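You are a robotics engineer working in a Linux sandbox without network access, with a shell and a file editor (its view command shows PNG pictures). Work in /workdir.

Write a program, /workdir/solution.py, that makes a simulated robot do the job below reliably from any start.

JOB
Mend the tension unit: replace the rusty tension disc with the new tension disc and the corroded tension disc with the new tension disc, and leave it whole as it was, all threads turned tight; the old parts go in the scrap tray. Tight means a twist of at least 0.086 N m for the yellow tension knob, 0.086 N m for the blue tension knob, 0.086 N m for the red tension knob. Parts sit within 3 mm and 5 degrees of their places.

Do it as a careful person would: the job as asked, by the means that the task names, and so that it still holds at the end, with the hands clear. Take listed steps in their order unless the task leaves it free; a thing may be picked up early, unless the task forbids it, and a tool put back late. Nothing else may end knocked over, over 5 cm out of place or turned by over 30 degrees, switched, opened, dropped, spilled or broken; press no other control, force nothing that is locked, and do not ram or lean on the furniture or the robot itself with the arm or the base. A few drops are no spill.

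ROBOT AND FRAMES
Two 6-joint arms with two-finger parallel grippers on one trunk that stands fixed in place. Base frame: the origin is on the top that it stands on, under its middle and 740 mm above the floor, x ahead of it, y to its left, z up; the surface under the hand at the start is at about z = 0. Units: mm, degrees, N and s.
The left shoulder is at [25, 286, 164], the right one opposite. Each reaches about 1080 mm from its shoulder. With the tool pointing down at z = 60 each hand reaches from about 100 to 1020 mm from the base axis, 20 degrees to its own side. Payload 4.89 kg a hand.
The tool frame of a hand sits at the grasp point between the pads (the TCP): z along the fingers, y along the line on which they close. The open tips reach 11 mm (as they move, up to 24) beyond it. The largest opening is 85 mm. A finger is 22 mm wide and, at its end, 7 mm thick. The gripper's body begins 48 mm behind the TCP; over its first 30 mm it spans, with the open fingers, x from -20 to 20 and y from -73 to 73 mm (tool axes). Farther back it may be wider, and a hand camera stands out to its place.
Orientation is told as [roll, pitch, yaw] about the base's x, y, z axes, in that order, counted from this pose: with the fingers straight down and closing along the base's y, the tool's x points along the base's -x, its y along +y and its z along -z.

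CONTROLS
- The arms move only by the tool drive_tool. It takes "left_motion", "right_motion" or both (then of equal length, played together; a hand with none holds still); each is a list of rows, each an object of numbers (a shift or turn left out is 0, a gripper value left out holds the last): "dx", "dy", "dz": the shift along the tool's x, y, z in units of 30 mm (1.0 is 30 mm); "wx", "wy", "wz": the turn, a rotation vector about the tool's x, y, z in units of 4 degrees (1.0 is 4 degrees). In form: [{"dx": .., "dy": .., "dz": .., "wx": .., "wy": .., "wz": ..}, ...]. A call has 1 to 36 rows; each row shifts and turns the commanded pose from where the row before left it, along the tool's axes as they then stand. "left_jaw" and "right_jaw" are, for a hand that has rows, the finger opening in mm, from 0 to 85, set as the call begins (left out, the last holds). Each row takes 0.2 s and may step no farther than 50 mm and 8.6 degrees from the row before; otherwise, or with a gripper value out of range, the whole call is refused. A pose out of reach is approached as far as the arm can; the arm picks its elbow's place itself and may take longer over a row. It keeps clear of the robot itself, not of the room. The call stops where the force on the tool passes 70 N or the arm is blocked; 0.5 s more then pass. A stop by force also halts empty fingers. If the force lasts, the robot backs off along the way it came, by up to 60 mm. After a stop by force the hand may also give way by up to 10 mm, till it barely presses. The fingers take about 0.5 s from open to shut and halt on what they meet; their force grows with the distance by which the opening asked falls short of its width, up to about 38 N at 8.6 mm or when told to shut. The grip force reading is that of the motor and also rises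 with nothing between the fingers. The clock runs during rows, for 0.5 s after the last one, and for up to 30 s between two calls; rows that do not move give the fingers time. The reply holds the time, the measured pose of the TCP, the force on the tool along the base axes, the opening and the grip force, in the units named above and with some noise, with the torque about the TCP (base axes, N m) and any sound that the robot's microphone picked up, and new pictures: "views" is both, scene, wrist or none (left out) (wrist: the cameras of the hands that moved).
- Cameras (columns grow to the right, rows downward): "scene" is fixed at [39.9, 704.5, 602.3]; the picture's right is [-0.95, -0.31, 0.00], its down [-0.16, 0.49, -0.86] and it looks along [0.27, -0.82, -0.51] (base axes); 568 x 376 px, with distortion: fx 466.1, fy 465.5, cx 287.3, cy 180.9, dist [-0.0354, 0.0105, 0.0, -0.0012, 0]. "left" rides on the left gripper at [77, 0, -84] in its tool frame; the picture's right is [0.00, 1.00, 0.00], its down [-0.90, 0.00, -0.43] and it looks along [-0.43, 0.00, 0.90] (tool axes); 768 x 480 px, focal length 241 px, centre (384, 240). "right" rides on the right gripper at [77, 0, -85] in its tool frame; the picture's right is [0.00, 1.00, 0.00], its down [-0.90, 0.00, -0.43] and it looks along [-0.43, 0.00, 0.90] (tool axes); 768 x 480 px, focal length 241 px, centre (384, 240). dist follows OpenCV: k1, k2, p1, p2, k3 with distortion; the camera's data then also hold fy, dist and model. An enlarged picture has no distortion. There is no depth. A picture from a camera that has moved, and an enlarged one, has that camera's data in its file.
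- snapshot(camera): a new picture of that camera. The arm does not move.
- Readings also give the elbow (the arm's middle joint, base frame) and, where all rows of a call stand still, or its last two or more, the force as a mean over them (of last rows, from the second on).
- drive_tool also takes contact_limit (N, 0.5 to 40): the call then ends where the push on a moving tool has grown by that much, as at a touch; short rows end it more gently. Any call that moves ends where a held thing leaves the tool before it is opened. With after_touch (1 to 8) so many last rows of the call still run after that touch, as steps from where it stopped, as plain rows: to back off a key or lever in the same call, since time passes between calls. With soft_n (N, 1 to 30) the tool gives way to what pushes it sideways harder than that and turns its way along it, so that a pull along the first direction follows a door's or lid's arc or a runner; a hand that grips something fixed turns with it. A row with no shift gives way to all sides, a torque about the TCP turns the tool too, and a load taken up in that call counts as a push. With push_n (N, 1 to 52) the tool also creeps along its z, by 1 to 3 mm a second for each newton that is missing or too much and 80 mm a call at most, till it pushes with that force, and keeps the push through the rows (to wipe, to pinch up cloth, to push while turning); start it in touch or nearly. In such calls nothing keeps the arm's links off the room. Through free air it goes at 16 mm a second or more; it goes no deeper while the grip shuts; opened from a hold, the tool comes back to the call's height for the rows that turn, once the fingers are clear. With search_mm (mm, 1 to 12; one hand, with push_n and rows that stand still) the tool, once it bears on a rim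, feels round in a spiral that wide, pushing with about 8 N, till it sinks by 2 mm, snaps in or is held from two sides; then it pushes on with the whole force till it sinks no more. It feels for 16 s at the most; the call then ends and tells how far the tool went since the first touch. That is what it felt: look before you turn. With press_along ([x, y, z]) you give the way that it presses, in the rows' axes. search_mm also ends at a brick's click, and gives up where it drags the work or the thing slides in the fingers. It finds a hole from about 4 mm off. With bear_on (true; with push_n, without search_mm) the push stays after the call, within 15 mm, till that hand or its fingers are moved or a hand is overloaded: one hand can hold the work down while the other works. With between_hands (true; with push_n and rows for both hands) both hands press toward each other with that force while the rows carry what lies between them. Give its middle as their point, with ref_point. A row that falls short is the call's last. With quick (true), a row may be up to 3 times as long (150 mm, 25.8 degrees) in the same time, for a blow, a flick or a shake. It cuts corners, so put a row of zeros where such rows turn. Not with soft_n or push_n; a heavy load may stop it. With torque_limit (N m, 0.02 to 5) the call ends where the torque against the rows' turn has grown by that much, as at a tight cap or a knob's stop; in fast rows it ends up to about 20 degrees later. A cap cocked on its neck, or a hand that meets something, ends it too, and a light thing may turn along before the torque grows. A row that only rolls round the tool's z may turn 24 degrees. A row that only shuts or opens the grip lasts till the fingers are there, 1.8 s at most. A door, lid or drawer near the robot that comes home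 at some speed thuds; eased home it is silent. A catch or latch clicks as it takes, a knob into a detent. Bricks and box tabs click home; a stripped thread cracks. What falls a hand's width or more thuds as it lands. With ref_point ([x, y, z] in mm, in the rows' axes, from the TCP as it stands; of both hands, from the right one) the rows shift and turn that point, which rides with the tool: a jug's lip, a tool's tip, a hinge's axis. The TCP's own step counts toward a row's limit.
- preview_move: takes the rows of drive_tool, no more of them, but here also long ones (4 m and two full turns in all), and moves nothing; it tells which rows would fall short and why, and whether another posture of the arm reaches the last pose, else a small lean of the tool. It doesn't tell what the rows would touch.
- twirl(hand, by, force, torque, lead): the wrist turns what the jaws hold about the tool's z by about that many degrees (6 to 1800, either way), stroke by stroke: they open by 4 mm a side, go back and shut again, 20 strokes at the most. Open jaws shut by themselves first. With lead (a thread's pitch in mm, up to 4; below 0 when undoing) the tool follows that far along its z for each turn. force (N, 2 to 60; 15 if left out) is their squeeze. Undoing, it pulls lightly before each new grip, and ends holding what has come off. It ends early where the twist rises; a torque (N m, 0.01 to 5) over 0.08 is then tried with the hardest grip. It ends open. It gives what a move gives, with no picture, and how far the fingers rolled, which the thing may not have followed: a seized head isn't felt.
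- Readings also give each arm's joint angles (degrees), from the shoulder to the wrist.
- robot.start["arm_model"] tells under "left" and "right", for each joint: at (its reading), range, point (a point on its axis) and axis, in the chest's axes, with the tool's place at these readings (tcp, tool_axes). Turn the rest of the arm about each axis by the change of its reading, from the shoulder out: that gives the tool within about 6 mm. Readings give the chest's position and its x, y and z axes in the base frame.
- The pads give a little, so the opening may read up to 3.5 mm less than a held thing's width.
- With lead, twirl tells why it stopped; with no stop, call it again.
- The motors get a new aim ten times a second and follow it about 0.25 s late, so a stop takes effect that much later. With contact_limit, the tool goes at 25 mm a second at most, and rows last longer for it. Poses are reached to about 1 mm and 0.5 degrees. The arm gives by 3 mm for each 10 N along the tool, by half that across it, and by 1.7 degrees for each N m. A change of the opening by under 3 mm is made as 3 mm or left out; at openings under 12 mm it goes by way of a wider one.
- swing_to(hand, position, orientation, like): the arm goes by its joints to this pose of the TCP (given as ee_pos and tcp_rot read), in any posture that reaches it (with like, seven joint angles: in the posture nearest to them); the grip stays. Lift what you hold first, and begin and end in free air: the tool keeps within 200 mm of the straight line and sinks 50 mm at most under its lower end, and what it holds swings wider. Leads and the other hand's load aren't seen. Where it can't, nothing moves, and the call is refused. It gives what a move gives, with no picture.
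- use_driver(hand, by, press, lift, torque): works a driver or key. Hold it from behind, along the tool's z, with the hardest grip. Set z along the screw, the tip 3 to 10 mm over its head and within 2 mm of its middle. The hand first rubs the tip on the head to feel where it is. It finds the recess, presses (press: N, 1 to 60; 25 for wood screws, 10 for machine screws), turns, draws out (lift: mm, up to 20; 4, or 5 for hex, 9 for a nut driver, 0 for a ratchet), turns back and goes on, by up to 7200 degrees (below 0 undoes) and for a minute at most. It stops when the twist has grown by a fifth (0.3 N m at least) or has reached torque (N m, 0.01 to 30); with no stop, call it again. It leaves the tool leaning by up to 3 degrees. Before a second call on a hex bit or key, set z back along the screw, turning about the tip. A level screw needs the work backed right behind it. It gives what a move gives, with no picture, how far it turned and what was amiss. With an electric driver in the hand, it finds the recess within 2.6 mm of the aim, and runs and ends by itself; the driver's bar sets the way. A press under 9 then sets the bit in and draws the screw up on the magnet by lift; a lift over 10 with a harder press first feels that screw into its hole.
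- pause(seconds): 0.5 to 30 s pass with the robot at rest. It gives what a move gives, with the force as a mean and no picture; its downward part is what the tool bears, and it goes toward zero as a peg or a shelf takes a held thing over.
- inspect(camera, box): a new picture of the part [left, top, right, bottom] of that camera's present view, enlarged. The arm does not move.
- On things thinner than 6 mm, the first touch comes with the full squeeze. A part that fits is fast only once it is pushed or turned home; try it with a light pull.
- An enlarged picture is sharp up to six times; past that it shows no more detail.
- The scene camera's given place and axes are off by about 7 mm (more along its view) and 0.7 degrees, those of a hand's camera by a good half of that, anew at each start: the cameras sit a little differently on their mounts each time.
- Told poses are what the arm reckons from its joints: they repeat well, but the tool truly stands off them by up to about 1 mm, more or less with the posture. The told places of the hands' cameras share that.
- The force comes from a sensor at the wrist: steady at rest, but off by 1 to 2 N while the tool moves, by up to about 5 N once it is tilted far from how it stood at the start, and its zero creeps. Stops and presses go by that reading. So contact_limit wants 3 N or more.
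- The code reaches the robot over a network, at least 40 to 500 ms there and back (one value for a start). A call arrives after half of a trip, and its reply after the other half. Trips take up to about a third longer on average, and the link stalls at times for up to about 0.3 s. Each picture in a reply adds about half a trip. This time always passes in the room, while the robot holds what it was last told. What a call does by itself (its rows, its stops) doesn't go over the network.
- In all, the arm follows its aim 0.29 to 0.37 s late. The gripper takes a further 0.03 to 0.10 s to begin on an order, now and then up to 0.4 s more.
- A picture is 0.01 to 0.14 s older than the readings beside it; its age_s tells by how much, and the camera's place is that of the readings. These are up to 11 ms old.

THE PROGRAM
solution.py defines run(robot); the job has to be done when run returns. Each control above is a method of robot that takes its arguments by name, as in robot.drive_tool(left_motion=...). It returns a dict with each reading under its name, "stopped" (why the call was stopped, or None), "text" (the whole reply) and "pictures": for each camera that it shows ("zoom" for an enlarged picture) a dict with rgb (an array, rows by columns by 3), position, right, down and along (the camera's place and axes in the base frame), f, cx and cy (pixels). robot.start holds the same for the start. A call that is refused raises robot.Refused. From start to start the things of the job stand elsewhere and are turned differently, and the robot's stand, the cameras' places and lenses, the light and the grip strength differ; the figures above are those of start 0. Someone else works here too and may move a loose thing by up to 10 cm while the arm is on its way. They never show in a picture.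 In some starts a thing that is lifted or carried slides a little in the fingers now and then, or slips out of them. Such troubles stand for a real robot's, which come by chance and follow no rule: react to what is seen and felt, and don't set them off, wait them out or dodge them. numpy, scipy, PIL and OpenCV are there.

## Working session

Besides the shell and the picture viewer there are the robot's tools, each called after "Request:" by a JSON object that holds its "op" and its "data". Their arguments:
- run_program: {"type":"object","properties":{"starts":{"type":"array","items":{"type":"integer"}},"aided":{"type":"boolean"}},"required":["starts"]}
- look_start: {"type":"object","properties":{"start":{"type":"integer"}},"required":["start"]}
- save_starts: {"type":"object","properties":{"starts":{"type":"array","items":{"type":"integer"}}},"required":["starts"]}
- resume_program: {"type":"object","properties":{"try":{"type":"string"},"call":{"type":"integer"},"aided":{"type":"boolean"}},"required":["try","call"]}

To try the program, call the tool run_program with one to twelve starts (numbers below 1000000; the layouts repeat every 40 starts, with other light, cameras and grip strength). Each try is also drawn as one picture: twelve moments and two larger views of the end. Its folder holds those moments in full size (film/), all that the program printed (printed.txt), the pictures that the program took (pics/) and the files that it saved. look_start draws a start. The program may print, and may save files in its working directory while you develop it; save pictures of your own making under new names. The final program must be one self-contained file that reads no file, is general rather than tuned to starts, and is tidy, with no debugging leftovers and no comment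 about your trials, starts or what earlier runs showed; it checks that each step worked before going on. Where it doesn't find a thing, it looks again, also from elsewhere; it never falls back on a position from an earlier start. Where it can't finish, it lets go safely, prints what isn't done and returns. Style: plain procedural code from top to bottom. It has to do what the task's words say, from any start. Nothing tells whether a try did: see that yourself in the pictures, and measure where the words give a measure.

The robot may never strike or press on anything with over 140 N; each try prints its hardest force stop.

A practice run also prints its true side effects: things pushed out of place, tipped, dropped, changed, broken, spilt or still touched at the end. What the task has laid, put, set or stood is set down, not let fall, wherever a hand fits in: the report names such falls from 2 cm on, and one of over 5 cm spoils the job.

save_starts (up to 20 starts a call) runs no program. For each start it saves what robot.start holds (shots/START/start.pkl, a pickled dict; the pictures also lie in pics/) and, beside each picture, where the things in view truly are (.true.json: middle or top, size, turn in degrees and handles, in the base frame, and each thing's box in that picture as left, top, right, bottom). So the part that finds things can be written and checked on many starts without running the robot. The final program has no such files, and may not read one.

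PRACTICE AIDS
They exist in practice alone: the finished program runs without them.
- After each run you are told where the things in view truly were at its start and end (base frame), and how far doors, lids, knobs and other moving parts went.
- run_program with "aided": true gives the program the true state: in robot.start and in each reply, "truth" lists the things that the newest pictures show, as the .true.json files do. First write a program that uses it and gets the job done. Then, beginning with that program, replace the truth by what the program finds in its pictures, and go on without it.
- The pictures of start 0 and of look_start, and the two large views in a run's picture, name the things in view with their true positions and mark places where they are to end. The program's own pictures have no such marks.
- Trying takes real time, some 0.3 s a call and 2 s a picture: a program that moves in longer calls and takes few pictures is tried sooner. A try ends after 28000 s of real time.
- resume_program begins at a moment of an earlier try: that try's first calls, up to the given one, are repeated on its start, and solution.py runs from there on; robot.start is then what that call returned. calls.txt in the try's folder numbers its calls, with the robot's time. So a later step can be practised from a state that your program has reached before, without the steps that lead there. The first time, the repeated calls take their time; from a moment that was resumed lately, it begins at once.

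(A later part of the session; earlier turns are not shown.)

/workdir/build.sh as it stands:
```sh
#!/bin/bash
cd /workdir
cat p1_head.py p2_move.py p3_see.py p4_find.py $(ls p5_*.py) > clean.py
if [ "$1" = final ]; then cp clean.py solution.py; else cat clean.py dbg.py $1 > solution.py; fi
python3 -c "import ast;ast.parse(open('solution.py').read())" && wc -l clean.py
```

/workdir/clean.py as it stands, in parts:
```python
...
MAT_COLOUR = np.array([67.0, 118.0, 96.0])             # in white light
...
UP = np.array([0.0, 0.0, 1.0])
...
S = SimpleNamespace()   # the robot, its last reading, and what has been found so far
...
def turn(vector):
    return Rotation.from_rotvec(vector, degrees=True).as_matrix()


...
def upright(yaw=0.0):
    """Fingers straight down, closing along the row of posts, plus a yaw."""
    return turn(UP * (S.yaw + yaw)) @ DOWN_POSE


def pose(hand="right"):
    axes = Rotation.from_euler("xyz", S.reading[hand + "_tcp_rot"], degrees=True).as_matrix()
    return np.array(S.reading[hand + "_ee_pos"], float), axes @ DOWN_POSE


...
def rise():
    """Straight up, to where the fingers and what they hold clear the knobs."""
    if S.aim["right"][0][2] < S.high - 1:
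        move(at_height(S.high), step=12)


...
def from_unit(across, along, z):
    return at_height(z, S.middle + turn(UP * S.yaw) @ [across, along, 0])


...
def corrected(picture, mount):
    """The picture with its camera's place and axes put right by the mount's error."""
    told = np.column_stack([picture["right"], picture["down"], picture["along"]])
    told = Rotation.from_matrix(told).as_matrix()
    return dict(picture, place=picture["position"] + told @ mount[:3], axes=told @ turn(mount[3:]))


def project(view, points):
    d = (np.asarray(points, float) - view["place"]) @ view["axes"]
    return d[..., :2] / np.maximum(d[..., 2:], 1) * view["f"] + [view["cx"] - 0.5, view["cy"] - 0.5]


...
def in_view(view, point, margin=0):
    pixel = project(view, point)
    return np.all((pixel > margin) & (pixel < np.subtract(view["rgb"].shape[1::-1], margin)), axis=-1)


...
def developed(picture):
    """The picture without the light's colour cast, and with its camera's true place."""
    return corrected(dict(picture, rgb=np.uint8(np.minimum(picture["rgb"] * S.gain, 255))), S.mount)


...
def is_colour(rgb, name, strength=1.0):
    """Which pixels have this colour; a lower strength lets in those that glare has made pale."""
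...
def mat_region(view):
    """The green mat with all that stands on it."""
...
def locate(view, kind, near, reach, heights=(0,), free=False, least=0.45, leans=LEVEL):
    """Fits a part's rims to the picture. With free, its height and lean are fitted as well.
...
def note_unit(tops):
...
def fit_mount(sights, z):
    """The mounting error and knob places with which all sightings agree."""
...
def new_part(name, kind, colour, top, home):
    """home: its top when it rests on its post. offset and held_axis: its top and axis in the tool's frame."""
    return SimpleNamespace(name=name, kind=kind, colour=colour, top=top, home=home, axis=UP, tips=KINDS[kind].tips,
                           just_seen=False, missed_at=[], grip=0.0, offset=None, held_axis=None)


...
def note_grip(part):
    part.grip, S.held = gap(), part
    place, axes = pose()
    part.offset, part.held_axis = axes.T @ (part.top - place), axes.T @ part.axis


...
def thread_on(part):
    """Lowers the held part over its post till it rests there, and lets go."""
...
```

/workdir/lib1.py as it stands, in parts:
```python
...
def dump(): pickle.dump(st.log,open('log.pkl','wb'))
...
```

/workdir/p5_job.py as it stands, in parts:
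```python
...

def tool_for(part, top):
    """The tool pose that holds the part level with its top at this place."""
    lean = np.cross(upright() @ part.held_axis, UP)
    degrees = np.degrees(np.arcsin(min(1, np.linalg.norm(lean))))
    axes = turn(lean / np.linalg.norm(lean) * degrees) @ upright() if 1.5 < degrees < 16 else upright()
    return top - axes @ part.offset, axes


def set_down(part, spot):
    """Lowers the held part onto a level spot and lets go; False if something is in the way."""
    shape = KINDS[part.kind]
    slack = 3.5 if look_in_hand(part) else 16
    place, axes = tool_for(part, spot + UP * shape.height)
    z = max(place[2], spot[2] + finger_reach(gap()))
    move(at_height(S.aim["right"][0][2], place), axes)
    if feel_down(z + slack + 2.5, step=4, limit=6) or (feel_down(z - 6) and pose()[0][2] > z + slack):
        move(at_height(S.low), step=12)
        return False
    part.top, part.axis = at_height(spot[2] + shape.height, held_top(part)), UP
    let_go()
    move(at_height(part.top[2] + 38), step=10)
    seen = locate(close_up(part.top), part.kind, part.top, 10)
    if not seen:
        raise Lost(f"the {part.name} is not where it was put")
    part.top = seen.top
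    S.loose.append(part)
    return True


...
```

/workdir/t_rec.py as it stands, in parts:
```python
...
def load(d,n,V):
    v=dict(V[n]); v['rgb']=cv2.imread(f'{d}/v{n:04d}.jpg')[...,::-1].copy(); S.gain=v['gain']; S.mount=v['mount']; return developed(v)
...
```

View /workdir/v/s137.png

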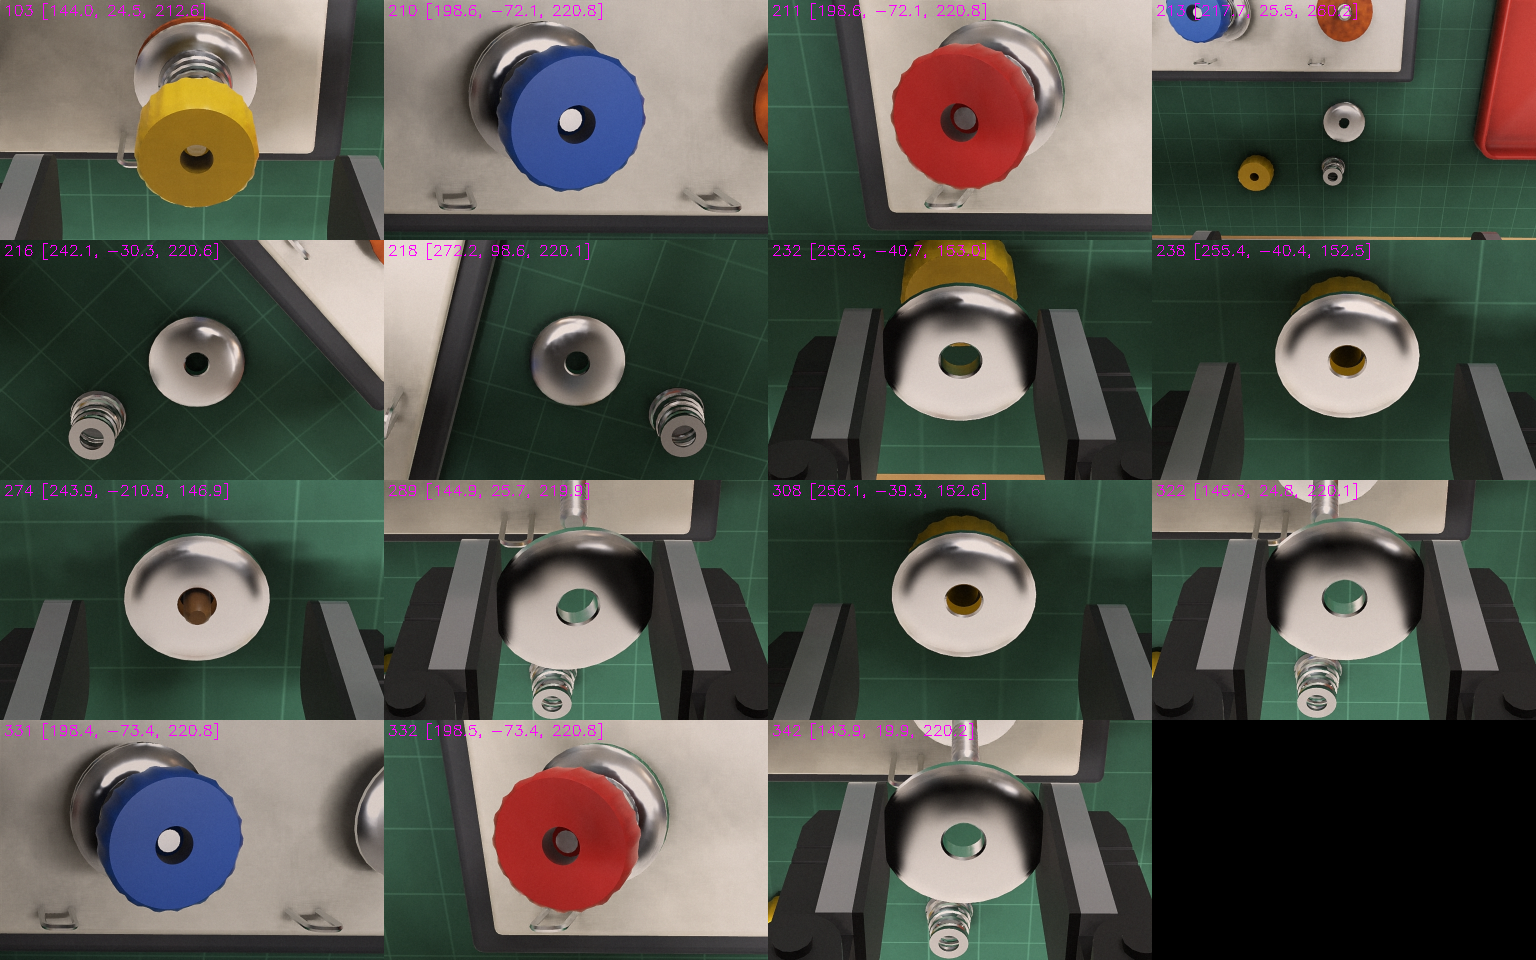

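```bash
cd /workdir && cp solution.py old2/final_030.py && python3 - <<'E'
import glob,re,numpy as np
for kind in ('disc','spring','knob'):
    A=[]
    for f in glob.glob('runs/02[1-7]_*/log.txt'):
        L=open(f).read().split('\n')
        for i,l in enumerate(L):
            if '> look_in_hand' in l and i+1<len(L):
                m=re.search(r'locate\(view#\d+, %s, .*axis=(\[.*?\])'%kind,L[i+1])
                if m: A.append(eval(m.group(1))+[f])
    a=np.degrees(np.arcsin(np.abs(np.array([x[:2] for x in A]))))
    print(kind,len(A),'fore/aft top',np.sort(a[:,0])[-12:].round(),'sideways top',np.sort(a[:,1])[-12:].round())
    if kind=='disc': print([(x[3][5:16],x[1]) for x in A if abs(x[1])>0.07])
E
cat > t_m137.py <<'E'
import cv2,json,numpy as np,pickle
exec(open('clean.py').read())
def pic(n,k='zoom'):
    p={a:np.array(b) if isinstance(b,list) else b for a,b in json.load(open(f'runs/030_start137/pics/{n:03d}_{k}.json')).items()}
    p['rgb']=cv2.imread(f'runs/030_start137/pics/{n:03d}_{k}.png')[...,::-1].copy(); return p
S.mount,S.gain=np.zeros(6),np.ones(3)
v=developed(pic(4,'right')); g=MAT_COLOUR/np.median(v['rgb'][mat_region(v)&is_colour(v['rgb'],'green')],axis=0); S.gain=g/g.min()
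note_unit(np.array([[220,25,95],[220,-40,95],[220,-105,95.]]))
sights=[]
for n in (8,10,11,15,16,17,21,22,23,27,28,29,33,34,35,46,47,48,54,55,56,62,63,65):
    v=developed(pic(n))
    for i,top in enumerate(S.tops.values()):
        k=in_view(v,top,60) and locate(v,'knob',top,15,heights=(-10,-5,0,5,10),free=True)
        if k: sights.append(SimpleNamespace(view=v,index=i,pixel=project(v,k.top),pose=(np.zeros(3),np.eye(3))))
fit_mount(sights,95.0); print(len(sights),S.mount,S.tops)
S.tops['yellow']=locate(developed(pic(103)),'knob',S.tops['yellow'],5).top; print(S.tops)
pickle.dump(dict(vars(S)),open('v/s137.pkl','wb'))
E
python3 t_m137.py; sed -n 244,266p runs/030_start137/calls.txt | tr '\n' ';'
```

```text
disc 332 fore/aft top [2. 2. 2. 3. 3. 3. 4. 5. 5. 6. 6. 7.] sideways top [2. 2. 2. 2. 5. 5. 5. 6. 6. 8. 9. 9.]
[('027_start49', -0.15), ('026_start41', -0.09), ('022_start2/', -0.11), ('022_start2/', -0.11), ('022_start2/', 0.08), ('022_start11', -0.14), ('024_start31', 0.15), ('022_start14', -0.09)]
spring 196 fore/aft top [1. 1. 1. 1. 1. 1. 1. 1. 1. 1. 1. 1.] sideways top [1. 1. 1. 1. 1. 1. 1. 1. 1. 1. 2. 4.]
knob 188 fore/aft top [1. 1. 1. 1. 1. 1. 1. 1. 1. 1. 1. 2.] sideways top [0. 1. 1. 1. 1. 1. 1. 1. 1. 1. 1. 5.]
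28 [-1.25112143  0.99610427 -5.02180105  0.14489883 -0.13842897 -0.2179152 ] {'yellow': array([220.26444674,  24.98318052,  95.        ]), 'blue': array([220.22865623, -39.92573367,  95.        ]), 'red': array([ 220.20477334, -104.97093793,   95.        ])}
{'yellow': array([220.30806033,  24.92855929,  95.00001032]), 'blue': array([220.22865623, -39.92573367,  95.        ]), 'red': array([ 220.20477334, -104.97093793,   95.        ])}
244 448.7 s drive_tool;245 452.7 s drive_tool;246 455.0 s drive_tool;247 457.1 s drive_tool;248 457.5 s inspect;249 459.7 s drive_tool;250 461.0 s drive_tool;251 462.3 s drive_tool;252 463.6 s drive_tool;253 464.9 s drive_tool;254 466.2 s drive_tool;255 467.6 s drive_tool;256 468.9 s drive_tool;257 470.2 s drive_tool;258 473.3 s drive_tool;259 477.0 s drive_tool;260 478.9 s drive_tool;261 481.0 s drive_tool;262 482.9 s drive_tool;263 484.2 s drive_tool;264 488.1 s drive_tool;265 488.7 s inspect;266 490.3 s drive_tool;
```

```bash
cd /workdir && cat > x9.py <<'E'

# resume harness: thread on the tilted new disc, logging every move
_drive=drive
def drive(rows,hand='right',**o):
    r=_drive(rows,hand,**o); R=S.reading
    print(R['right_ee_pos'],R['right_tcp_rot'],R['right_ft_force'],R['right_finger_gap'],'stop' if r else '',[t['centre'] for t in R.get('truth') or [] if t['name']=='blue tension knob'])
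    return r
def mend(to_do):
    for a,v in _pk.load(open('/workdir/v/s137.pkl','rb')).items():
        if a!='camera': setattr(S,a,v)
    view,(place,axes)=corrected(S.robot.start['pictures']['right'],S.mount),pose()
    S.camera=axes.T@(view['place']-place),axes.T@view['axes']
    home=S.tops['yellow']-UP*38
    part=new_part('new disc','disc','steel',pose()[0]-UP*15.9,home)
    S.open_post,S.stack,S.spots='yellow',[part],[from_unit(112,-58,S.mat)]
    note_grip(part)
    thread_on(part); print(part.held_axis)
    rise()
E
./build.sh x9.py
```

```text
1209 clean.py
```

Request:
{"op": "resume_program", "data": {"try": "030_start137", "call": 247, "aided": true}}

```text
start 137: the program ran to its end; ended at 487 s after 17 calls; force stops 0; side effects: none; picture: runs/031_start137/film.png
truly, at the start (base frame, mm): tension disc middle [320.0, -210.0, 23.0], turned -90.0 degrees; tension disc middle [220.0, 25.0, 59.0], turned -90.0 degrees; tension spring middle [220.0, 25.0, 70.0], turned -90.0 degrees; tension disc middle [220.0, -40.0, 55.0], turned -90.0 degrees; tension disc middle [220.0, -40.0, 59.0], turned -90.0 degrees; tension spring middle [220.0, -40.0, 70.0], turned -90.0 degrees; tension disc middle [320.0, -280.0, 23.0], turned -90.0 degrees; tension disc middle [220.0, -105.0, 59.0], turned -90.0 degrees; tension spring middle [220.0, -105.0, 70.0], turned -90.0 degrees; yellow tension knob middle [220.0, 25.0, 87.0], turned -90.0 degrees; blue tension knob middle [220.0, -40.0, 87.0], turned -90.0 degrees; red tension knob middle [220.0, -105.0, 87.0], turned -90.0 degrees; rusty tension disc middle [220.0, 25.0, 55.0], turned -90.0 degrees; tray top [240.0, 175.0, 13.0], turned 0.0 degrees; tension unit leaflet middle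 [527.0, -52.0, 133.0], turned -93.0 degrees; scrap tray middle [240.0, 175.0, 20.0], turned 0.0 degrees
truly, at the end (base frame, mm): tension disc middle [219.0, 21.0, 55.0], turned -77.0 degrees; tension disc middle [332.0, -40.0, 27.0], turned -121.0 degrees; tension spring middle [331.0, 17.0, 18.0], turned -90.0 degrees; tension disc middle [220.0, -44.0, 55.0], turned -90.0 degrees; tension disc middle [220.0, -44.0, 59.0], turned -90.0 degrees; tension spring middle [220.0, -44.0, 70.0], turned -90.0 degrees; tension disc middle [320.0, -280.0, 23.0], turned -90.0 degrees; tension disc middle [220.0, -109.0, 59.0], turned -90.0 degrees; tension spring middle [220.0, -109.0, 70.0], turned -90.0 degrees; yellow tension knob middle [333.0, -40.0, 17.0], turned 131.0 degrees; blue tension knob middle [220.0, -44.0, 87.0], turned -89.0 degrees; red tension knob middle [220.0, -109.0, 87.0], turned -90.0 degrees; rusty tension disc middle [278.0, 175.0, 15.0], turned -90.0 degrees; corroded tension disc middle [220.0, -109.0, 55.0], turned -90.0 degrees; tray top [240.0, 175.0, 13.0], turned 0.0 degrees; tension bracket middle [220.0, -44.0, 50.0], turned -90.0 degrees
[220.5, 25.1, 135.1] [-0.2, 0.2, 0.2] [-0.7, -0.1, -1.3] 29.2  [[220.0, -40.0, 87.0]]
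[220.3, 21.9, 114.8] [10.8, 1.2, 0.3] [0.0, 0.1, -1.0] 29.2  [[220.0, -40.0, 87.0]]
[220.3, 21.9, 113.9] [10.8, 1.2, 0.3] [-0.2, 0.1, -0.9] 29.2  [[220.0, -40.0, 87.0]]
[220.3, 21.9, 113.9] [10.8, 1.2, 0.3] [-0.2, 0.0, -0.9] 29.2  [[220.0, -40.0, 87.0]]
[220.4, 22.0, 115.0] [10.8, 1.2, 0.3] [0.2, 0.3, -1.1] 29.2  [[220.0, -40.0, 87.0]]
[219.3, 21.6, 115.0] [10.8, 1.2, 0.3] [-0.4, 0.5, -1.1] 29.2  [[220.0, -40.0, 87.0]]
[219.9, 22.4, 113.7] [10.8, 1.2, 0.3] [-0.6, -0.5, -1.4] 29.2  [[220.0, -40.0, 87.0]]
[219.9, 22.3, 113.8] [10.8, 1.2, 0.3] [-0.4, -0.4, -1.2] 29.2  [[220.0, -40.0, 87.0]]
[219.9, 22.5, 114.8] [10.8, 1.2, 0.3] [-0.6, -0.2, -1.3] 29.2  [[220.0, -40.0, 87.0]]
[219.9, 22.3, 104.8] [10.8, 1.2, 0.3] [0.3, -0.4, -1.0] 29.2  [[220.0, -40.0, 87.0]]
[220.2, 22.3, 75.5] [10.8, 1.2, 0.3] [-0.3, -0.2, -0.4] 29.2  [[220.0, -40.0, 87.0]]
[220.2, 22.2, 74.4] [10.5, 1.2, 0.3] [0.0, 1.3, 0.0] 29.2 stop [[220.0, -40.0, 87.0]]
[220.1, 23.8, 74.3] [10.3, 1.2, 0.3] [-0.6, 4.5, -0.6] 37.9  [[220.0, -43.0, 87.0]]
[ 0.02211442  0.18575153 -0.98234786]
[220.3, 22.3, 134.9] [10.5, 1.2, 0.2] [-0.3, 0.5, -1.6] 38.9  [[220.0, -44.0, 87.0]]
The tension unit is mended.
[220.0, 21.3, 249.6] [10.5, 1.2, 0.2] [-0.4, 0.1, -0.8] 38.9  [[220.0, -44.0, 87.0]]
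```

```bash
cd /workdir && python3 - <<'E'
s=open('p5_job.py').read()
old=s[s.index("def tool_for"):s.index("def set_down")]
new='''def tool_for(part, top):
    """The tool pose that holds the part level with its top at this place.

    A disc is hardly levelled sideways: its hole has play, and leaning fingers would push the next knob.
    """
    lean = np.degrees(np.cross(UP, part.held_axis))
    lean *= 1.5 < np.linalg.norm(lean) < 16
    if part.kind == "disc":
        lean[0] = np.clip(lean[0], -2, 2)
    axes = upright() @ turn(lean)
    return top - 2 * UP - axes @ (part.offset - 2 * part.held_axis), axes


'''
s=s.replace(old,new); open('p5_job.py','w').write(s)
E
./build.sh x9.py
```

```text
1214 clean.py
```

Request:
{"op": "resume_program", "data": {"try": "030_start137", "call": 247, "aided": true}}

```text
start 137: the program ran to its end; ended at 520 s after 35 calls; force stops 0; side effects: none; picture: runs/032_start137/film.png
truly, at the start (base frame, mm): tension disc middle [320.0, -210.0, 23.0], turned -90.0 degrees; tension disc middle [220.0, 25.0, 59.0], turned -90.0 degrees; tension spring middle [220.0, 25.0, 70.0], turned -90.0 degrees; tension disc middle [220.0, -40.0, 55.0], turned -90.0 degrees; tension disc middle [220.0, -40.0, 59.0], turned -90.0 degrees; tension spring middle [220.0, -40.0, 70.0], turned -90.0 degrees; tension disc middle [320.0, -280.0, 23.0], turned -90.0 degrees; tension disc middle [220.0, -105.0, 59.0], turned -90.0 degrees; tension spring middle [220.0, -105.0, 70.0], turned -90.0 degrees; yellow tension knob middle [220.0, 25.0, 87.0], turned -90.0 degrees; blue tension knob middle [220.0, -40.0, 87.0], turned -90.0 degrees; red tension knob middle [220.0, -105.0, 87.0], turned -90.0 degrees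; rusty tension disc middle [220.0, 25.0, 55.0], turned -90.0 degrees; tray top [240.0, 175.0, 13.0], turned 0.0 degrees; tension unit leaflet middle [527.0, -52.0, 133.0], turned -93.0 degrees; scrap tray middle [240.0, 175.0, 20.0], turned 0.0 degrees
truly, at the end (base frame, mm): tension disc middle [221.0, 25.0, 55.0], turned -90.0 degrees; tension disc middle [332.0, -40.0, 27.0], turned -121.0 degrees; tension spring middle [331.0, 18.0, 18.0], turned -90.0 degrees; tension disc middle [220.0, -40.0, 55.0], turned -90.0 degrees; tension disc middle [220.0, -40.0, 59.0], turned -90.0 degrees; tension spring middle [220.0, -40.0, 70.0], turned -90.0 degrees; tension disc middle [320.0, -280.0, 23.0], turned -90.0 degrees; tension disc middle [220.0, -105.0, 59.0], turned -90.0 degrees; tension spring middle [220.0, -105.0, 70.0], turned -90.0 degrees; yellow tension knob middle [333.0, -40.0, 17.0], turned 131.0 degrees; blue tension knob middle [220.0, -40.0, 87.0], turned -90.0 degrees; red tension knob middle [220.0, -105.0, 87.0], turned -90.0 degrees; rusty tension disc middle [278.0, 175.0, 15.0], turned -90.0 degrees; corroded tension disc middle [220.0, -105.0, 55.0], turned -90.0 degrees; tray top [240.0, 175.0, 13.0], turned 0.0 degrees; tension bracket middle [220.0, -40.0, 50.0], turned -90.0 degrees
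[[220.0, -40.0, 87.0]]
[219.7, 25.7, 115.8] [0.3, -0.1, 0.2] [-0.1, 0.0, -0.5] 30.0  [[220.0, -40.0, 87.0]]
[220.1, 25.0, 115.9] [-0.2, -0.2, 0.2] [0.4, -0.5, -0.2] 30.0  [[220.0, -40.0, 87.0]]
[220.1, 25.0, 115.9] [-0.1, -0.2, 0.2] [0.3, -0.1, -0.8] 30.0  [[220.0, -40.0, 87.0]]
[220.0, 25.8, 114.6] [-0.2, -0.2, 0.2] [0.3, -0.2, -0.7] 30.0  [[220.0, -40.0, 87.0]]
[219.8, 25.9, 115.7] [-0.1, -0.2, 0.2] [0.7, 0.0, -1.0] 30.0  [[220.0, -40.0, 87.0]]
[220.1, 24.8, 115.7] [-0.1, -0.2, 0.2] [0.0, 0.2, -1.2] 30.0  [[220.0, -40.0, 87.0]]
[220.1, 24.8, 115.6] [-0.1, -0.2, 0.2] [0.1, 0.0, -1.0] 30.0  [[220.0, -40.0, 87.0]]
[219.9, 25.9, 115.5] [-0.1, -0.2, 0.2] [0.2, 0.4, -0.8] 30.0  [[220.0, -40.0, 87.0]]
[220.2, 25.5, 109.7] [-0.1, -0.2, 0.2] [0.1, -0.1, -0.5] 30.0 stop [[220.0, -40.0, 87.0]]
[219.7, 25.3, 135.4] [-0.1, -0.2, 0.2] [-0.5, -0.1, -1.4] 30.0  [[220.0, -40.0, 87.0]]
[274.5, -72.3, 135.2] [-0.1, 0.2, -0.2] [0.4, 0.5, -1.0] 30.0  [[220.0, -40.0, 87.0]]
[295.0, -72.3, 134.9] [-0.2, 0.2, -0.2] [-0.5, 0.1, -0.4] 30.0  [[220.0, -40.0, 87.0]]
[294.1, -72.3, 67.2] [-0.2, 0.2, -0.2] [0.0, 0.0, -0.7] 30.0  [[220.0, -40.0, 87.0]]
[294.4, 24.5, 67.5] [-0.2, 0.2, -0.2] [0.3, 0.1, -1.2] 30.0  [[220.0, -40.0, 87.0]]
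[294.4, 24.3, 135.1] [-0.2, 0.2, -0.2] [-0.1, -0.5, -1.3] 30.0  [[220.0, -40.0, 87.0]]
[220.0, 24.7, 134.9] [-0.1, 0.2, -0.2] [1.0, -0.2, -0.8] 30.0  [[220.0, -40.0, 87.0]]
[219.2, 25.7, 115.8] [-0.2, 0.2, -0.2] [-0.1, 0.2, -0.7] 30.0  [[220.0, -40.0, 87.0]]
[219.3, 24.7, 116.0] [-0.1, 0.2, -0.2] [-0.2, 0.3, -0.7] 30.0  [[220.0, -40.0, 87.0]]
[219.2, 24.7, 116.0] [-0.2, 0.2, -0.2] [-0.4, 0.4, -0.7] 30.0  [[220.0, -40.0, 87.0]]
[220.0, 26.0, 115.9] [-0.2, 0.2, -0.2] [0.6, 0.4, -1.0] 30.0  [[220.0, -40.0, 87.0]]
[220.5, 25.1, 114.8] [-0.1, 0.2, -0.2] [-0.5, 0.4, -1.0] 30.0  [[220.0, -40.0, 87.0]]
[220.2, 25.3, 115.9] [-0.1, 0.2, -0.2] [-0.1, 0.6, -0.9] 30.0  [[220.0, -40.0, 87.0]]
[219.9, 25.0, 106.0] [-0.2, 0.2, -0.2] [-0.1, -0.1, -0.7] 30.0  [[220.0, -40.0, 87.0]]
[219.9, 25.0, 83.8] [-0.1, 0.2, -0.2] [0.4, -0.2, -1.1] 30.0 stop [[220.0, -40.0, 87.0]]
[221.2, 25.4, 73.1] [-0.3, 0.3, -0.2] [-0.2, 0.0, 0.2] 30.0 stop [[220.0, -40.0, 87.0]]
[221.2, 25.4, 73.1] [-0.3, 0.3, -0.2] [-0.2, 0.8, -0.1] 40.4  [[220.0, -40.0, 87.0]]
[ 0.01440365  0.00476139 -0.99988493]
[220.8, 25.4, 135.0] [-0.3, 0.3, -0.2] [-0.3, 0.2, -0.5] 40.4  [[220.0, -40.0, 87.0]]
The tension unit is mended.
[220.6, 25.0, 250.4] [-0.3, 0.3, -0.2] [0.1, -0.2, -1.3] 40.4  [[220.0, -40.0, 87.0]]
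```

```bash
cd /workdir && ls && cat build.sh && md5sum solution.py old2/final_030.py && wc -l runs/032_start137/printed.txt && head -c 6000 runs/032_start137/printed.txt
```

```text
build.sh
chk.py
clean.py
dbg.py
lib0.py
lib1.py
mont.py
mount0.pkl
mount17.pkl
mount23.pkl
mount33.pkl
mount5.pkl
mount9.pkl
old
old2
p1_head.py
p2_move.py
p3_see.py
p4_find.py
p5_job.py
pics
runs
shots
show_truth.py
solution.py
start0
t_c2.py
t_cal.py
t_col.py
t_drops.py
t_g.py
t_hand.py
t_k.py
t_m137.py
t_off.py
t_prof.py
t_r2.py
t_r3.py
t_r4.py
t_r5.py
t_rec.py
t_s.py
t_s2.py
t_s3.py
t_s4.py
v
vis.py
x1.py
x2.py
x3.py
x4.py
x5.py
x6.py
x7.py
x8.py
x9.py
#!/bin/bash
cd /workdir
cat p1_head.py p2_move.py p3_see.py p4_find.py $(ls p5_*.py) > clean.py
if [ "$1" = final ]; then cp clean.py solution.py; else cat clean.py dbg.py $1 > solution.py; fi
python3 -c "import ast;ast.parse(open('solution.py').read())" && wc -l clean.py
cbe827559aba85c1ee2b56c9f8351b37  solution.py
b36d72b29ee3b70b9ab5e538839b91df  old2/final_030.py
32 runs/032_start137/printed.txt
[220.5, 25.1, 135.0] [-0.2, 0.2, 0.2] [-0.5, -0.1, -1.3] 30.0  [[220.0, -40.0, 87.0]]
[220.2, 24.8, 115.7] [0.3, 0.0, 0.2] [-0.1, 0.1, -1.0] 30.0  [[220.0, -40.0, 87.0]]
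[219.7, 25.7, 115.8] [0.3, -0.1, 0.2] [-0.1, 0.0, -0.5] 30.0  [[220.0, -40.0, 87.0]]
[220.1, 25.0, 115.9] [-0.2, -0.2, 0.2] [0.4, -0.5, -0.2] 30.0  [[220.0, -40.0, 87.0]]
[220.1, 25.0, 115.9] [-0.1, -0.2, 0.2] [0.3, -0.1, -0.8] 30.0  [[220.0, -40.0, 87.0]]
[220.0, 25.8, 114.6] [-0.2, -0.2, 0.2] [0.3, -0.2, -0.7] 30.0  [[220.0, -40.0, 87.0]]
[219.8, 25.9, 115.7] [-0.1, -0.2, 0.2] [0.7, 0.0, -1.0] 30.0  [[220.0, -40.0, 87.0]]
[220.1, 24.8, 115.7] [-0.1, -0.2, 0.2] [0.0, 0.2, -1.2] 30.0  [[220.0, -40.0, 87.0]]
[220.1, 24.8, 115.6] [-0.1, -0.2, 0.2] [0.1, 0.0, -1.0] 30.0  [[220.0, -40.0, 87.0]]
[219.9, 25.9, 115.5] [-0.1, -0.2, 0.2] [0.2, 0.4, -0.8] 30.0  [[220.0, -40.0, 87.0]]
[220.2, 25.5, 109.7] [-0.1, -0.2, 0.2] [0.1, -0.1, -0.5] 30.0 stop [[220.0, -40.0, 87.0]]
[219.7, 25.3, 135.4] [-0.1, -0.2, 0.2] [-0.5, -0.1, -1.4] 30.0  [[220.0, -40.0, 87.0]]
[274.5, -72.3, 135.2] [-0.1, 0.2, -0.2] [0.4, 0.5, -1.0] 30.0  [[220.0, -40.0, 87.0]]
[295.0, -72.3, 134.9] [-0.2, 0.2, -0.2] [-0.5, 0.1, -0.4] 30.0  [[220.0, -40.0, 87.0]]
[294.1, -72.3, 67.2] [-0.2, 0.2, -0.2] [0.0, 0.0, -0.7] 30.0  [[220.0, -40.0, 87.0]]
[294.4, 24.5, 67.5] [-0.2, 0.2, -0.2] [0.3, 0.1, -1.2] 30.0  [[220.0, -40.0, 87.0]]
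[294.4, 24.3, 135.1] [-0.2, 0.2, -0.2] [-0.1, -0.5, -1.3] 30.0  [[220.0, -40.0, 87.0]]
[220.0, 24.7, 134.9] [-0.1, 0.2, -0.2] [1.0, -0.2, -0.8] 30.0  [[220.0, -40.0, 87.0]]
[219.2, 25.7, 115.8] [-0.2, 0.2, -0.2] [-0.1, 0.2, -0.7] 30.0  [[220.0, -40.0, 87.0]]
[219.3, 24.7, 116.0] [-0.1, 0.2, -0.2] [-0.2, 0.3, -0.7] 30.0  [[220.0, -40.0, 87.0]]
[219.2, 24.7, 116.0] [-0.2, 0.2, -0.2] [-0.4, 0.4, -0.7] 30.0  [[220.0, -40.0, 87.0]]
[220.0, 26.0, 115.9] [-0.2, 0.2, -0.2] [0.6, 0.4, -1.0] 30.0  [[220.0, -40.0, 87.0]]
[220.5, 25.1, 114.8] [-0.1, 0.2, -0.2] [-0.5, 0.4, -1.0] 30.0  [[220.0, -40.0, 87.0]]
[220.2, 25.3, 115.9] [-0.1, 0.2, -0.2] [-0.1, 0.6, -0.9] 30.0  [[220.0, -40.0, 87.0]]
[219.9, 25.0, 106.0] [-0.2, 0.2, -0.2] [-0.1, -0.1, -0.7] 30.0  [[220.0, -40.0, 87.0]]
[219.9, 25.0, 83.8] [-0.1, 0.2, -0.2] [0.4, -0.2, -1.1] 30.0 stop [[220.0, -40.0, 87.0]]
[221.2, 25.4, 73.1] [-0.3, 0.3, -0.2] [-0.2, 0.0, 0.2] 30.0 stop [[220.0, -40.0, 87.0]]
[221.2, 25.4, 73.1] [-0.3, 0.3, -0.2] [-0.2, 0.8, -0.1] 40.4  [[220.0, -40.0, 87.0]]
[ 0.01440365  0.00476139 -0.99988493]
[220.8, 25.4, 135.0] [-0.3, 0.3, -0.2] [-0.3, 0.2, -0.5] 40.4  [[220.0, -40.0, 87.0]]
The tension unit is mended.
[220.6, 25.0, 250.4] [-0.3, 0.3, -0.2] [0.1, -0.2, -1.3] 40.4  [[220.0, -40.0, 87.0]]
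```

```bash
cd /workdir && cat p5_job.py
```

```text
# ---------------------------------------------------------------- handling parts

def new_part(name, kind, colour, top, home):
    """home: its top when it rests on its post. offset and held_axis: its top and axis in the tool's frame."""
    return SimpleNamespace(name=name, kind=kind, colour=colour, top=top, home=home, axis=UP, tips=KINDS[kind].tips,
                           just_seen=False, missed_at=[], grip=0.0, offset=None, held_axis=None)


def held_top(part):
    place, axes = pose()
    return place + axes @ part.offset


def note_grip(part):
    part.grip, S.held = gap(), part
    place, axes = pose()
    part.offset, part.held_axis = axes.T @ (part.top - place), axes.T @ part.axis


def room_around(points, part):
    """How near the points come to anything but the part that stands higher than they do."""
    in_tray = (np.abs((points - S.tray.place) @ turn(UP * S.tray.angle))[:, :2] - np.divide(TRAY_SIZE, 2)).max(1)
    things = [(np.inf, FAR_SIDE - unit_frame(points)[:, 0]), (S.tray.place[2], np.abs(in_tray + 2) - 2),
              (S.plate - 4, (np.abs(unit_frame(points)) - np.divide(UNIT_SIZE, 2)).max(1))]
    things += [(other.top[2], apart(points, other.top) - KINDS[other.kind].width / 2) for other in S.loose]
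    things += [(top[2] - depth, apart(points, top) - radius) for top in S.tops.values() if apart(top, part.top) > 5
               for radius, depth in ((12.5, 0), (15, 34))]
    return min(np.where(points[:, 2] < height, room, 9).min() for height, room in things)


def grip_slant(part):
    """A part that is upside down is gripped aslant, so that the hand can tip it far enough."""
    return turn([0, -20 if part.axis[2] < -0.7 else 0, 0])


def roomiest_grip(part, blocked):
    """The roll of the hand, and its shift along the pads, that leave fingers and camera most room at a part."""
    shape = KINDS[part.kind]
    tips = part.top - UP * min(shape.tips, shape.height)
    hand = np.array([(x, side * (shape.width / 2 + y), z) for x in (-11, 0, 11) for side in (-1, 1)
                     for y, z in ((5, 0), (13, 0), (20, -25), (37, -48), (50, -78))]
                    + [(77 + x, y, -85) for x in (-20, 20) for y in (-20, 20)])

    def merit(grip):
        degrees, shift = grip
        axes = S.aim["right"][1] @ turn(UP * degrees)
        room = room_around(tips + (hand @ grip_slant(part).T + [shift, 0, 0]) @ axes.T, part)
        lean = part.axis @ axes
        tried = any(abs((degrees - other + 90) % 180 - 90) < 35 for other in blocked)
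        suits_lean = (6 + shift / 2) * lean[0] - 12 * abs(lean[1])
        return min(room, 6) + suits_lean - abs(shift) / 8 - abs(degrees) / 100 - 20 * tried

    rolls = [degrees for degrees in range(-320, 321, 10) if abs(wrist_angle() + degrees) < WRIST_RANGE]
    return max(((degrees, shift) for degrees in rolls for shift in (0, -6, 6)), key=merit)


def reach_for(part, tips):
    """Lowers the open fingers around a part, by that much or onto what it lies on; False if they are held up."""
    shape = KINDS[part.kind]
    settle(0.5)
    if feel_down(part.top[2] - tips + finger_reach(shape.width), step=1.5, limit=5):
        if pose()[0][2] - finger_reach(gap()) > part.top[2] - min(tips, shape.height) + 2:
            return False
        move(pose()[0] + UP * 0.6)
    settle(0.4)
    return True


def pick(part):
    """Looks at a part, grips it and checks the grip."""
    shape, blocked = KINDS[part.kind], []
    S.loose = [other for other in S.loose if other is not part]
    at_home, just_seen, part.just_seen = np.allclose(part.top, part.home), part.just_seen, False
    for _ in range(3):
        go_over(part.top, S.high, opening=shape.width + 11)
        degrees, shift = (0, 0) if at_home else roomiest_grip(part, blocked)
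        blocked.append(degrees)
        roll(degrees)
        if feel_down(part.top[2] + 38, step=5, limit=8):
            continue
        if not at_home and not just_seen:
            seen = locate(close_up(part.top), part.kind, part.top, 10)
            if not seen:
                raise Lost(f"the {part.name} is not where it was")
            part.top = seen.top
        place, axes = S.aim["right"]
        move(at_height(place[2], part.top) + axes @ [shift, 0, 0], axes @ grip_slant(part))
        if reach_for(part, part.tips if at_home else shape.tips):
            set_jaws(shape.width - 9)
            if abs(gap() - shape.width) < 2:
                note_grip(part)
                draw_clear(part)
                return
            set_jaws(shape.width + 11)
            break
    part.missed_at.append(part.top)
    raise Lost(f"the {part.name} could not be gripped")


def draw_clear(part):
    """Draws a part that lies on the plate out from under the discs on a post."""
    for top in S.tops.values():
        distance = apart(part.top, top)
        if 15 < distance < 35:
            move(S.aim["right"][0] + UP * 3, step=3)
            move(S.aim["right"][0] + at_height(0, part.top - top) * (36 / distance - 1), step=3)


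def look_in_hand(part):
    """Measures how the held part sits between the fingers; tells whether it is seen and about level."""
    place, axes = S.aim["right"][0], upright()
    view = dict(close_up(held_top(part)), **camera_from_tool(place, axes))
    seen = locate(view, part.kind, place + axes @ part.offset, 10, heights=np.arange(-9, 4.6, 1.5), free=True)
    if seen and seen.axis[2] > 0.96:
        part.offset, part.held_axis = axes.T @ (seen.top - place), axes.T @ seen.axis
        return True
    return False


def tool_for(part, top):
    """The tool pose that holds the part level with its top at this place.

    A disc is hardly levelled sideways: its hole has play, and leaning fingers would push the next knob.
    """
    lean = np.degrees(np.cross(UP, part.held_axis))
    lean *= 1.5 < np.linalg.norm(lean) < 16
    if part.kind == "disc":
        lean[0] = np.clip(lean[0], -2, 2)
    axes = upright() @ turn(lean)
    return top - 2 * UP - axes @ (part.offset - 2 * part.held_axis), axes


def set_down(part, spot):
    """Lowers the held part onto a level spot and lets go; False if something is in the way."""
    shape = KINDS[part.kind]
    slack = 3.5 if look_in_hand(part) else 16
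    place, axes = tool_for(part, spot + UP * shape.height)
    z = max(place[2], spot[2] + finger_reach(gap()))
    move(at_height(S.aim["right"][0][2], place), axes)
    if feel_down(z + slack + 2.5, step=4, limit=6) or (feel_down(z - 6) and pose()[0][2] > z + slack):
        move(at_height(S.low), step=12)
        return False
    part.top, part.axis = at_height(spot[2] + shape.height, held_top(part)), UP
    let_go()
    move(at_height(part.top[2] + 38), step=10)
    seen = locate(close_up(part.top), part.kind, part.top, 10)
    if not seen:
        raise Lost(f"the {part.name} is not where it was put")
    part.top = seen.top
    S.loose.append(part)
    return True


def vacant_spots(part):
    """Where a part can be put: on the mat, or a level disc on a knob there, which leaves room to grip it well."""
    stands = knob_stands(part) if part.axis[2] > 0.99 else []
    return [spot for spot in stands + S.spots
            if all(apart(spot, other.top) > 40 or other.top[2] < spot[2] + 1 for other in S.loose)]


def park(part):
    for spot in vacant_spots(part):
        carry(spot)
        if set_down(part, spot):
            return
    raise Trouble(f"the {part.name} could not be set down")


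def tip_over(part):
    """Puts a part that is held lying or upside down on the mat aslant, so that it topples toward its foot."""
    spot = next(iter(vacant_spots(part)), S.spots[-1])
    carry(spot)
    slant = 57 if part.held_axis[0] + part.held_axis[2] > 0.7 else 0
    axes = upright(-90) @ turn([0, slant, 0])
    move(at_height(S.low, spot - axes @ UP * 20), axes)
    feel_down(S.mat + 10, step=1.5)
    part.top = spot
    let_go()


def scrap(part):
    """Lays the held disc on the tray's floor, beside any that lies there, and checks that the tray is around it."""
    for attempt in range(3):
        carry(S.tray.place + turn(UP * S.yaw) @ [30, 0, 0])
        S.tray = tray_in(snapshot()) or find_tray()
        floor, away = at_height(S.mat + TRAY_FLOOR, S.tray.place), turn(UP * S.tray.angle) @ [1, 0, 0]
        spot = floor + away * np.sign(away @ floor) * (38, 0, -38)[(S.scrapped + attempt) % 3]
        carry(spot)
        if set_down(part, spot):
            if colour_share(close_up(part.top), circle(part.top, 19, KINDS["disc"].height), "red", 0.5) > 0.3:
                S.scrapped += 1
                return
            pick(part)
    raise Trouble(f"the {part.name} could not be laid in the scrap tray")


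def thread_on(part):
    """Lowers the held part over its post till it rests there, and lets go."""
    shape, seat, slack = KINDS[part.kind], part.home[2], 2 if part.kind == "knob" else 5
    for attempt in range(5):
        if attempt:
            follow_unit()
        tip = at_height(S.middle[2] - POST_DEPTH, part.home)
        carry(tip)
        if not look_in_hand(part) and attempt < 2:
            park(part)
            pick(part)
            continue
        move(*tool_for(part, tip + UP * (shape.height + 5)), step=10)
        settle(0.25)
        home = S.aim["right"][0][2] - (tip[2] + shape.height + 5 - seat)
        if not feel_down(max(home - 3, S.aim["right"][0][2] - 10)):
            if not (feel_down(min(home + 3, S.aim["right"][0][2]), step=2.5) or feel_down(home - 3)):
                continue
        if attempt and held_top(part)[2] > seat + slack:
            drive([row()] * 3, push_n=4, search_mm=4, press_along=(pose()[1].T @ -UP).tolist())
            S.aim["right"] = pose()
        if -2 < held_top(part)[2] - seat < slack:
            part.top, part.axis = part.home, UP
            let_go()
            return
    raise Trouble(f"the {part.name} would not go onto its post")


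def transfer(part, deliver):
    """Takes a part and delivers it; one that is lost on the way is found and taken again."""
    for _ in range(12):
        try:
            if S.held is not part:
                pick(part)
            if part.axis[2] > 0.7:
                deliver(part)
                return
            tip_over(part)
        except Lost as lost:
            print(f"Looking again: {lost}.")
            follow_unit()
        find_again(part)
    raise Trouble(f"the {part.name} was lost again and again")


# ---------------------------------------------------------------- knobs

def grip_knob(post, z, wrist):
    """Winds the open hand to this wrist angle and grips a knob whose top is at height z."""
    shape = KINDS["knob"]
    roll(wrist - wrist_angle(), first=[row()] * 2, right_jaw=shape.width + 11)
    axes = S.aim["right"][1]
    level = turn(UP * np.degrees(np.arctan2(-axes[0, 1], axes[1, 1]))) @ DOWN_POSE
    if glide(at_height(z - shape.tips + finger_reach(shape.width), S.tops[post]), level, step=4, contact_limit=8):
        raise Trouble(f"the fingers met something at the {post} knob")
    settle(0.45)
    set_jaws(0)
    if abs(gap() - shape.width) > 2:
        raise Lost(f"the {post} knob could not be gripped")


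def stroke(degrees, rate=24.0, **options):
    """Turns the gripped knob, leaning on it by the thread's lead; gives the angle and whether it was stopped."""
    place, axes = S.aim["right"]
    lead, before = degrees / 360 * PITCH, wrist_angle()
    S.aim["right"] = place + axes @ UP * lead, axes
    stopped = roll(degrees, rate, first=[row(UP * lead)], **options)
    return wrist_angle() - before, bool(stopped)


def unscrew(knob):
    """Turns a knob off its thread and keeps hold of it."""
    shape, z = KINDS["knob"], knob.top[2]
    go_over(knob.top, S.high, opening=shape.width + 11)
    for _ in range(14):
        grip_knob(knob.colour, z, WRIST_RANGE)
        turned, _ = stroke(-2 * WRIST_RANGE)
        z = min(z - turned / 360 * PITCH, knob.top[2] + THREAD_LENGTH)
        if not glide(S.aim["right"][0] + UP * 4, step=1, contact_limit=5):
            knob.top = pose()[0] - UP * (finger_reach(shape.width) - shape.tips)
            note_grip(knob)
            return
    raise Trouble(f"the {knob.name} did not come off")


def screw_on(knob):
    """Puts the held knob on its post, runs it down the thread, and checks that it is seated."""
    thread_on(knob)
    post = knob.colour
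    seat = S.tops[post][2]
    z = seat + THREAD_LENGTH
    for _ in range(20):
        grip_knob(post, z, -WRIST_RANGE)
        turned, stopped = stroke(2 * WRIST_RANGE, 24 if z > seat + 2 else 10, torque_limit=0.08)
        z = max(z - turned / 360 * PITCH, seat)
        if stopped:
            let_go()
            z = touch_knob(post)
            if z < seat + 0.8:
                return
            go_over(S.tops[post], S.high, opening=KINDS["knob"].width + 11)
    raise Trouble(f"the {post} knob did not screw down")


def tighten(post):
    """Turns a seated knob slowly on till, from a fresh grip, it holds the wanted twist without yielding."""
    go_over(S.tops[post], S.high, opening=KINDS["knob"].width + 11)
    for _ in range(8):
        grip_knob(post, S.tops[post][2], min(wrist_angle(), 60))
        turned, stopped = stroke(68, 2, torque_limit=TIGHTEN_TO)
        if stopped and turned < 6:
            let_go()
            rise()
            print(f"The {post} knob holds a twist of {TIGHTEN_TO} N m.")
            return
    raise Trouble(f"the {post} knob did not get tight")


# ---------------------------------------------------------------- the job

def survey():
    """Finds the unit, its old discs, the new discs and the tray; begins anew if something is not seen."""
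    for attempts_left in (2, 1, 0):
        try:
            note_unit(find_unit())
            calibrate()
            old = {state: where for post in KNOBS for state, where in old_discs_on(post).items()}
            if len(old) < len(OLD_DISCS):
                raise Trouble("the old discs were not both found on the unit")
            S.tray = find_tray()
            return old, [new_part("new disc", "disc", "steel", top, None) for top in find_new_discs()]
        except Trouble:
            if not attempts_left:
                raise
            move(at_height(LOOKOUT), step=15)


def replace_disc(state, post, level, new):
    follow_unit()
    S.tops[post] = at_height(touch_knob(post), S.tops[post])
    S.spots = free_spots(level + 1)
    S.tops[post] = look_at_post(post)[1].top
    names = [f"{post} knob", f"{post} post's spring", f"{post} post's upper disc"][:level] + [f"{state} disc"]
    colours = [post, "steel", "steel"][:level] + [state]
    *above, old = stack = [new_part(name, kind, colour, S.tops[post] - UP * depth, S.tops[post] - UP * depth)
                           for name, colour, (kind, depth) in zip(names, colours, STACK)]
    knob, upper_disc = stack[0], stack[2]
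    knob.home, new.home = knob.top + UP * THREAD_LENGTH, old.home
    upper_disc.tips = UPPER_DISC_TIPS
    new.tips = old.tips

    S.open_post, S.stack = post, stack + [new]
    unscrew(knob)
    for part in above:
        transfer(part, park)
    transfer(old, scrap)
    print(f"The {old.name} lies in the scrap tray.")
    for part in [new] + above[:0:-1]:
        transfer(part, thread_on)
    transfer(knob, screw_on)
    tighten(post)
    S.open_post, S.stack = None, []
    if state in old_discs_on(post):
        raise Trouble(f"the {post} post still shows a {state} disc")


def mend(to_do):
    move([220, 170, 680], hand="left", step=45)
    old, new_discs = survey()
    S.loose = list(new_discs)
    for state, new in zip(OLD_DISCS, new_discs):
        replace_disc(state, *old[state], new)
        to_do.remove(f"replacing the {state} disc")
    for post in KNOBS:
        if post not in [name for name, _ in old.values()]:
            follow_unit()
            tighten(post)
    to_do.clear()


def withdraw():
    """Sets down whatever is still held and takes the hand clear."""
    S.aim["right"], held, S.held = pose(), S.held, None
    if held:
        feel_down(S.mat + 15, step=2)
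    if gap() < 35:
        let_go()
    glide(at_height(max(250, S.aim["right"][0][2])), step=15)


def run(robot):
    S.robot, S.reading = robot, robot.start
    S.aim = {hand: pose(hand) for hand in ("left", "right")}
    S.held, S.open_post, S.stack, S.loose, S.spots, S.scrapped = None, None, [], [], [], 0
    S.mount, S.gain = np.zeros(6), np.ones(3)
    view, (place, axes) = corrected(robot.start["pictures"]["right"], S.mount), pose()
    S.camera = axes.T @ (view["place"] - place), axes.T @ view["axes"]
    to_do = [f"replacing the {state} disc" for state in OLD_DISCS] + ["checking that all knobs are tight"]
    try:
        mend(to_do)
        print("The tension unit is mended.")
    except (Trouble, Lost, robot.Refused) as trouble:
        print(f"Stopped: {trouble}. Not done: {', '.join(to_do)}.")
    withdraw()
```

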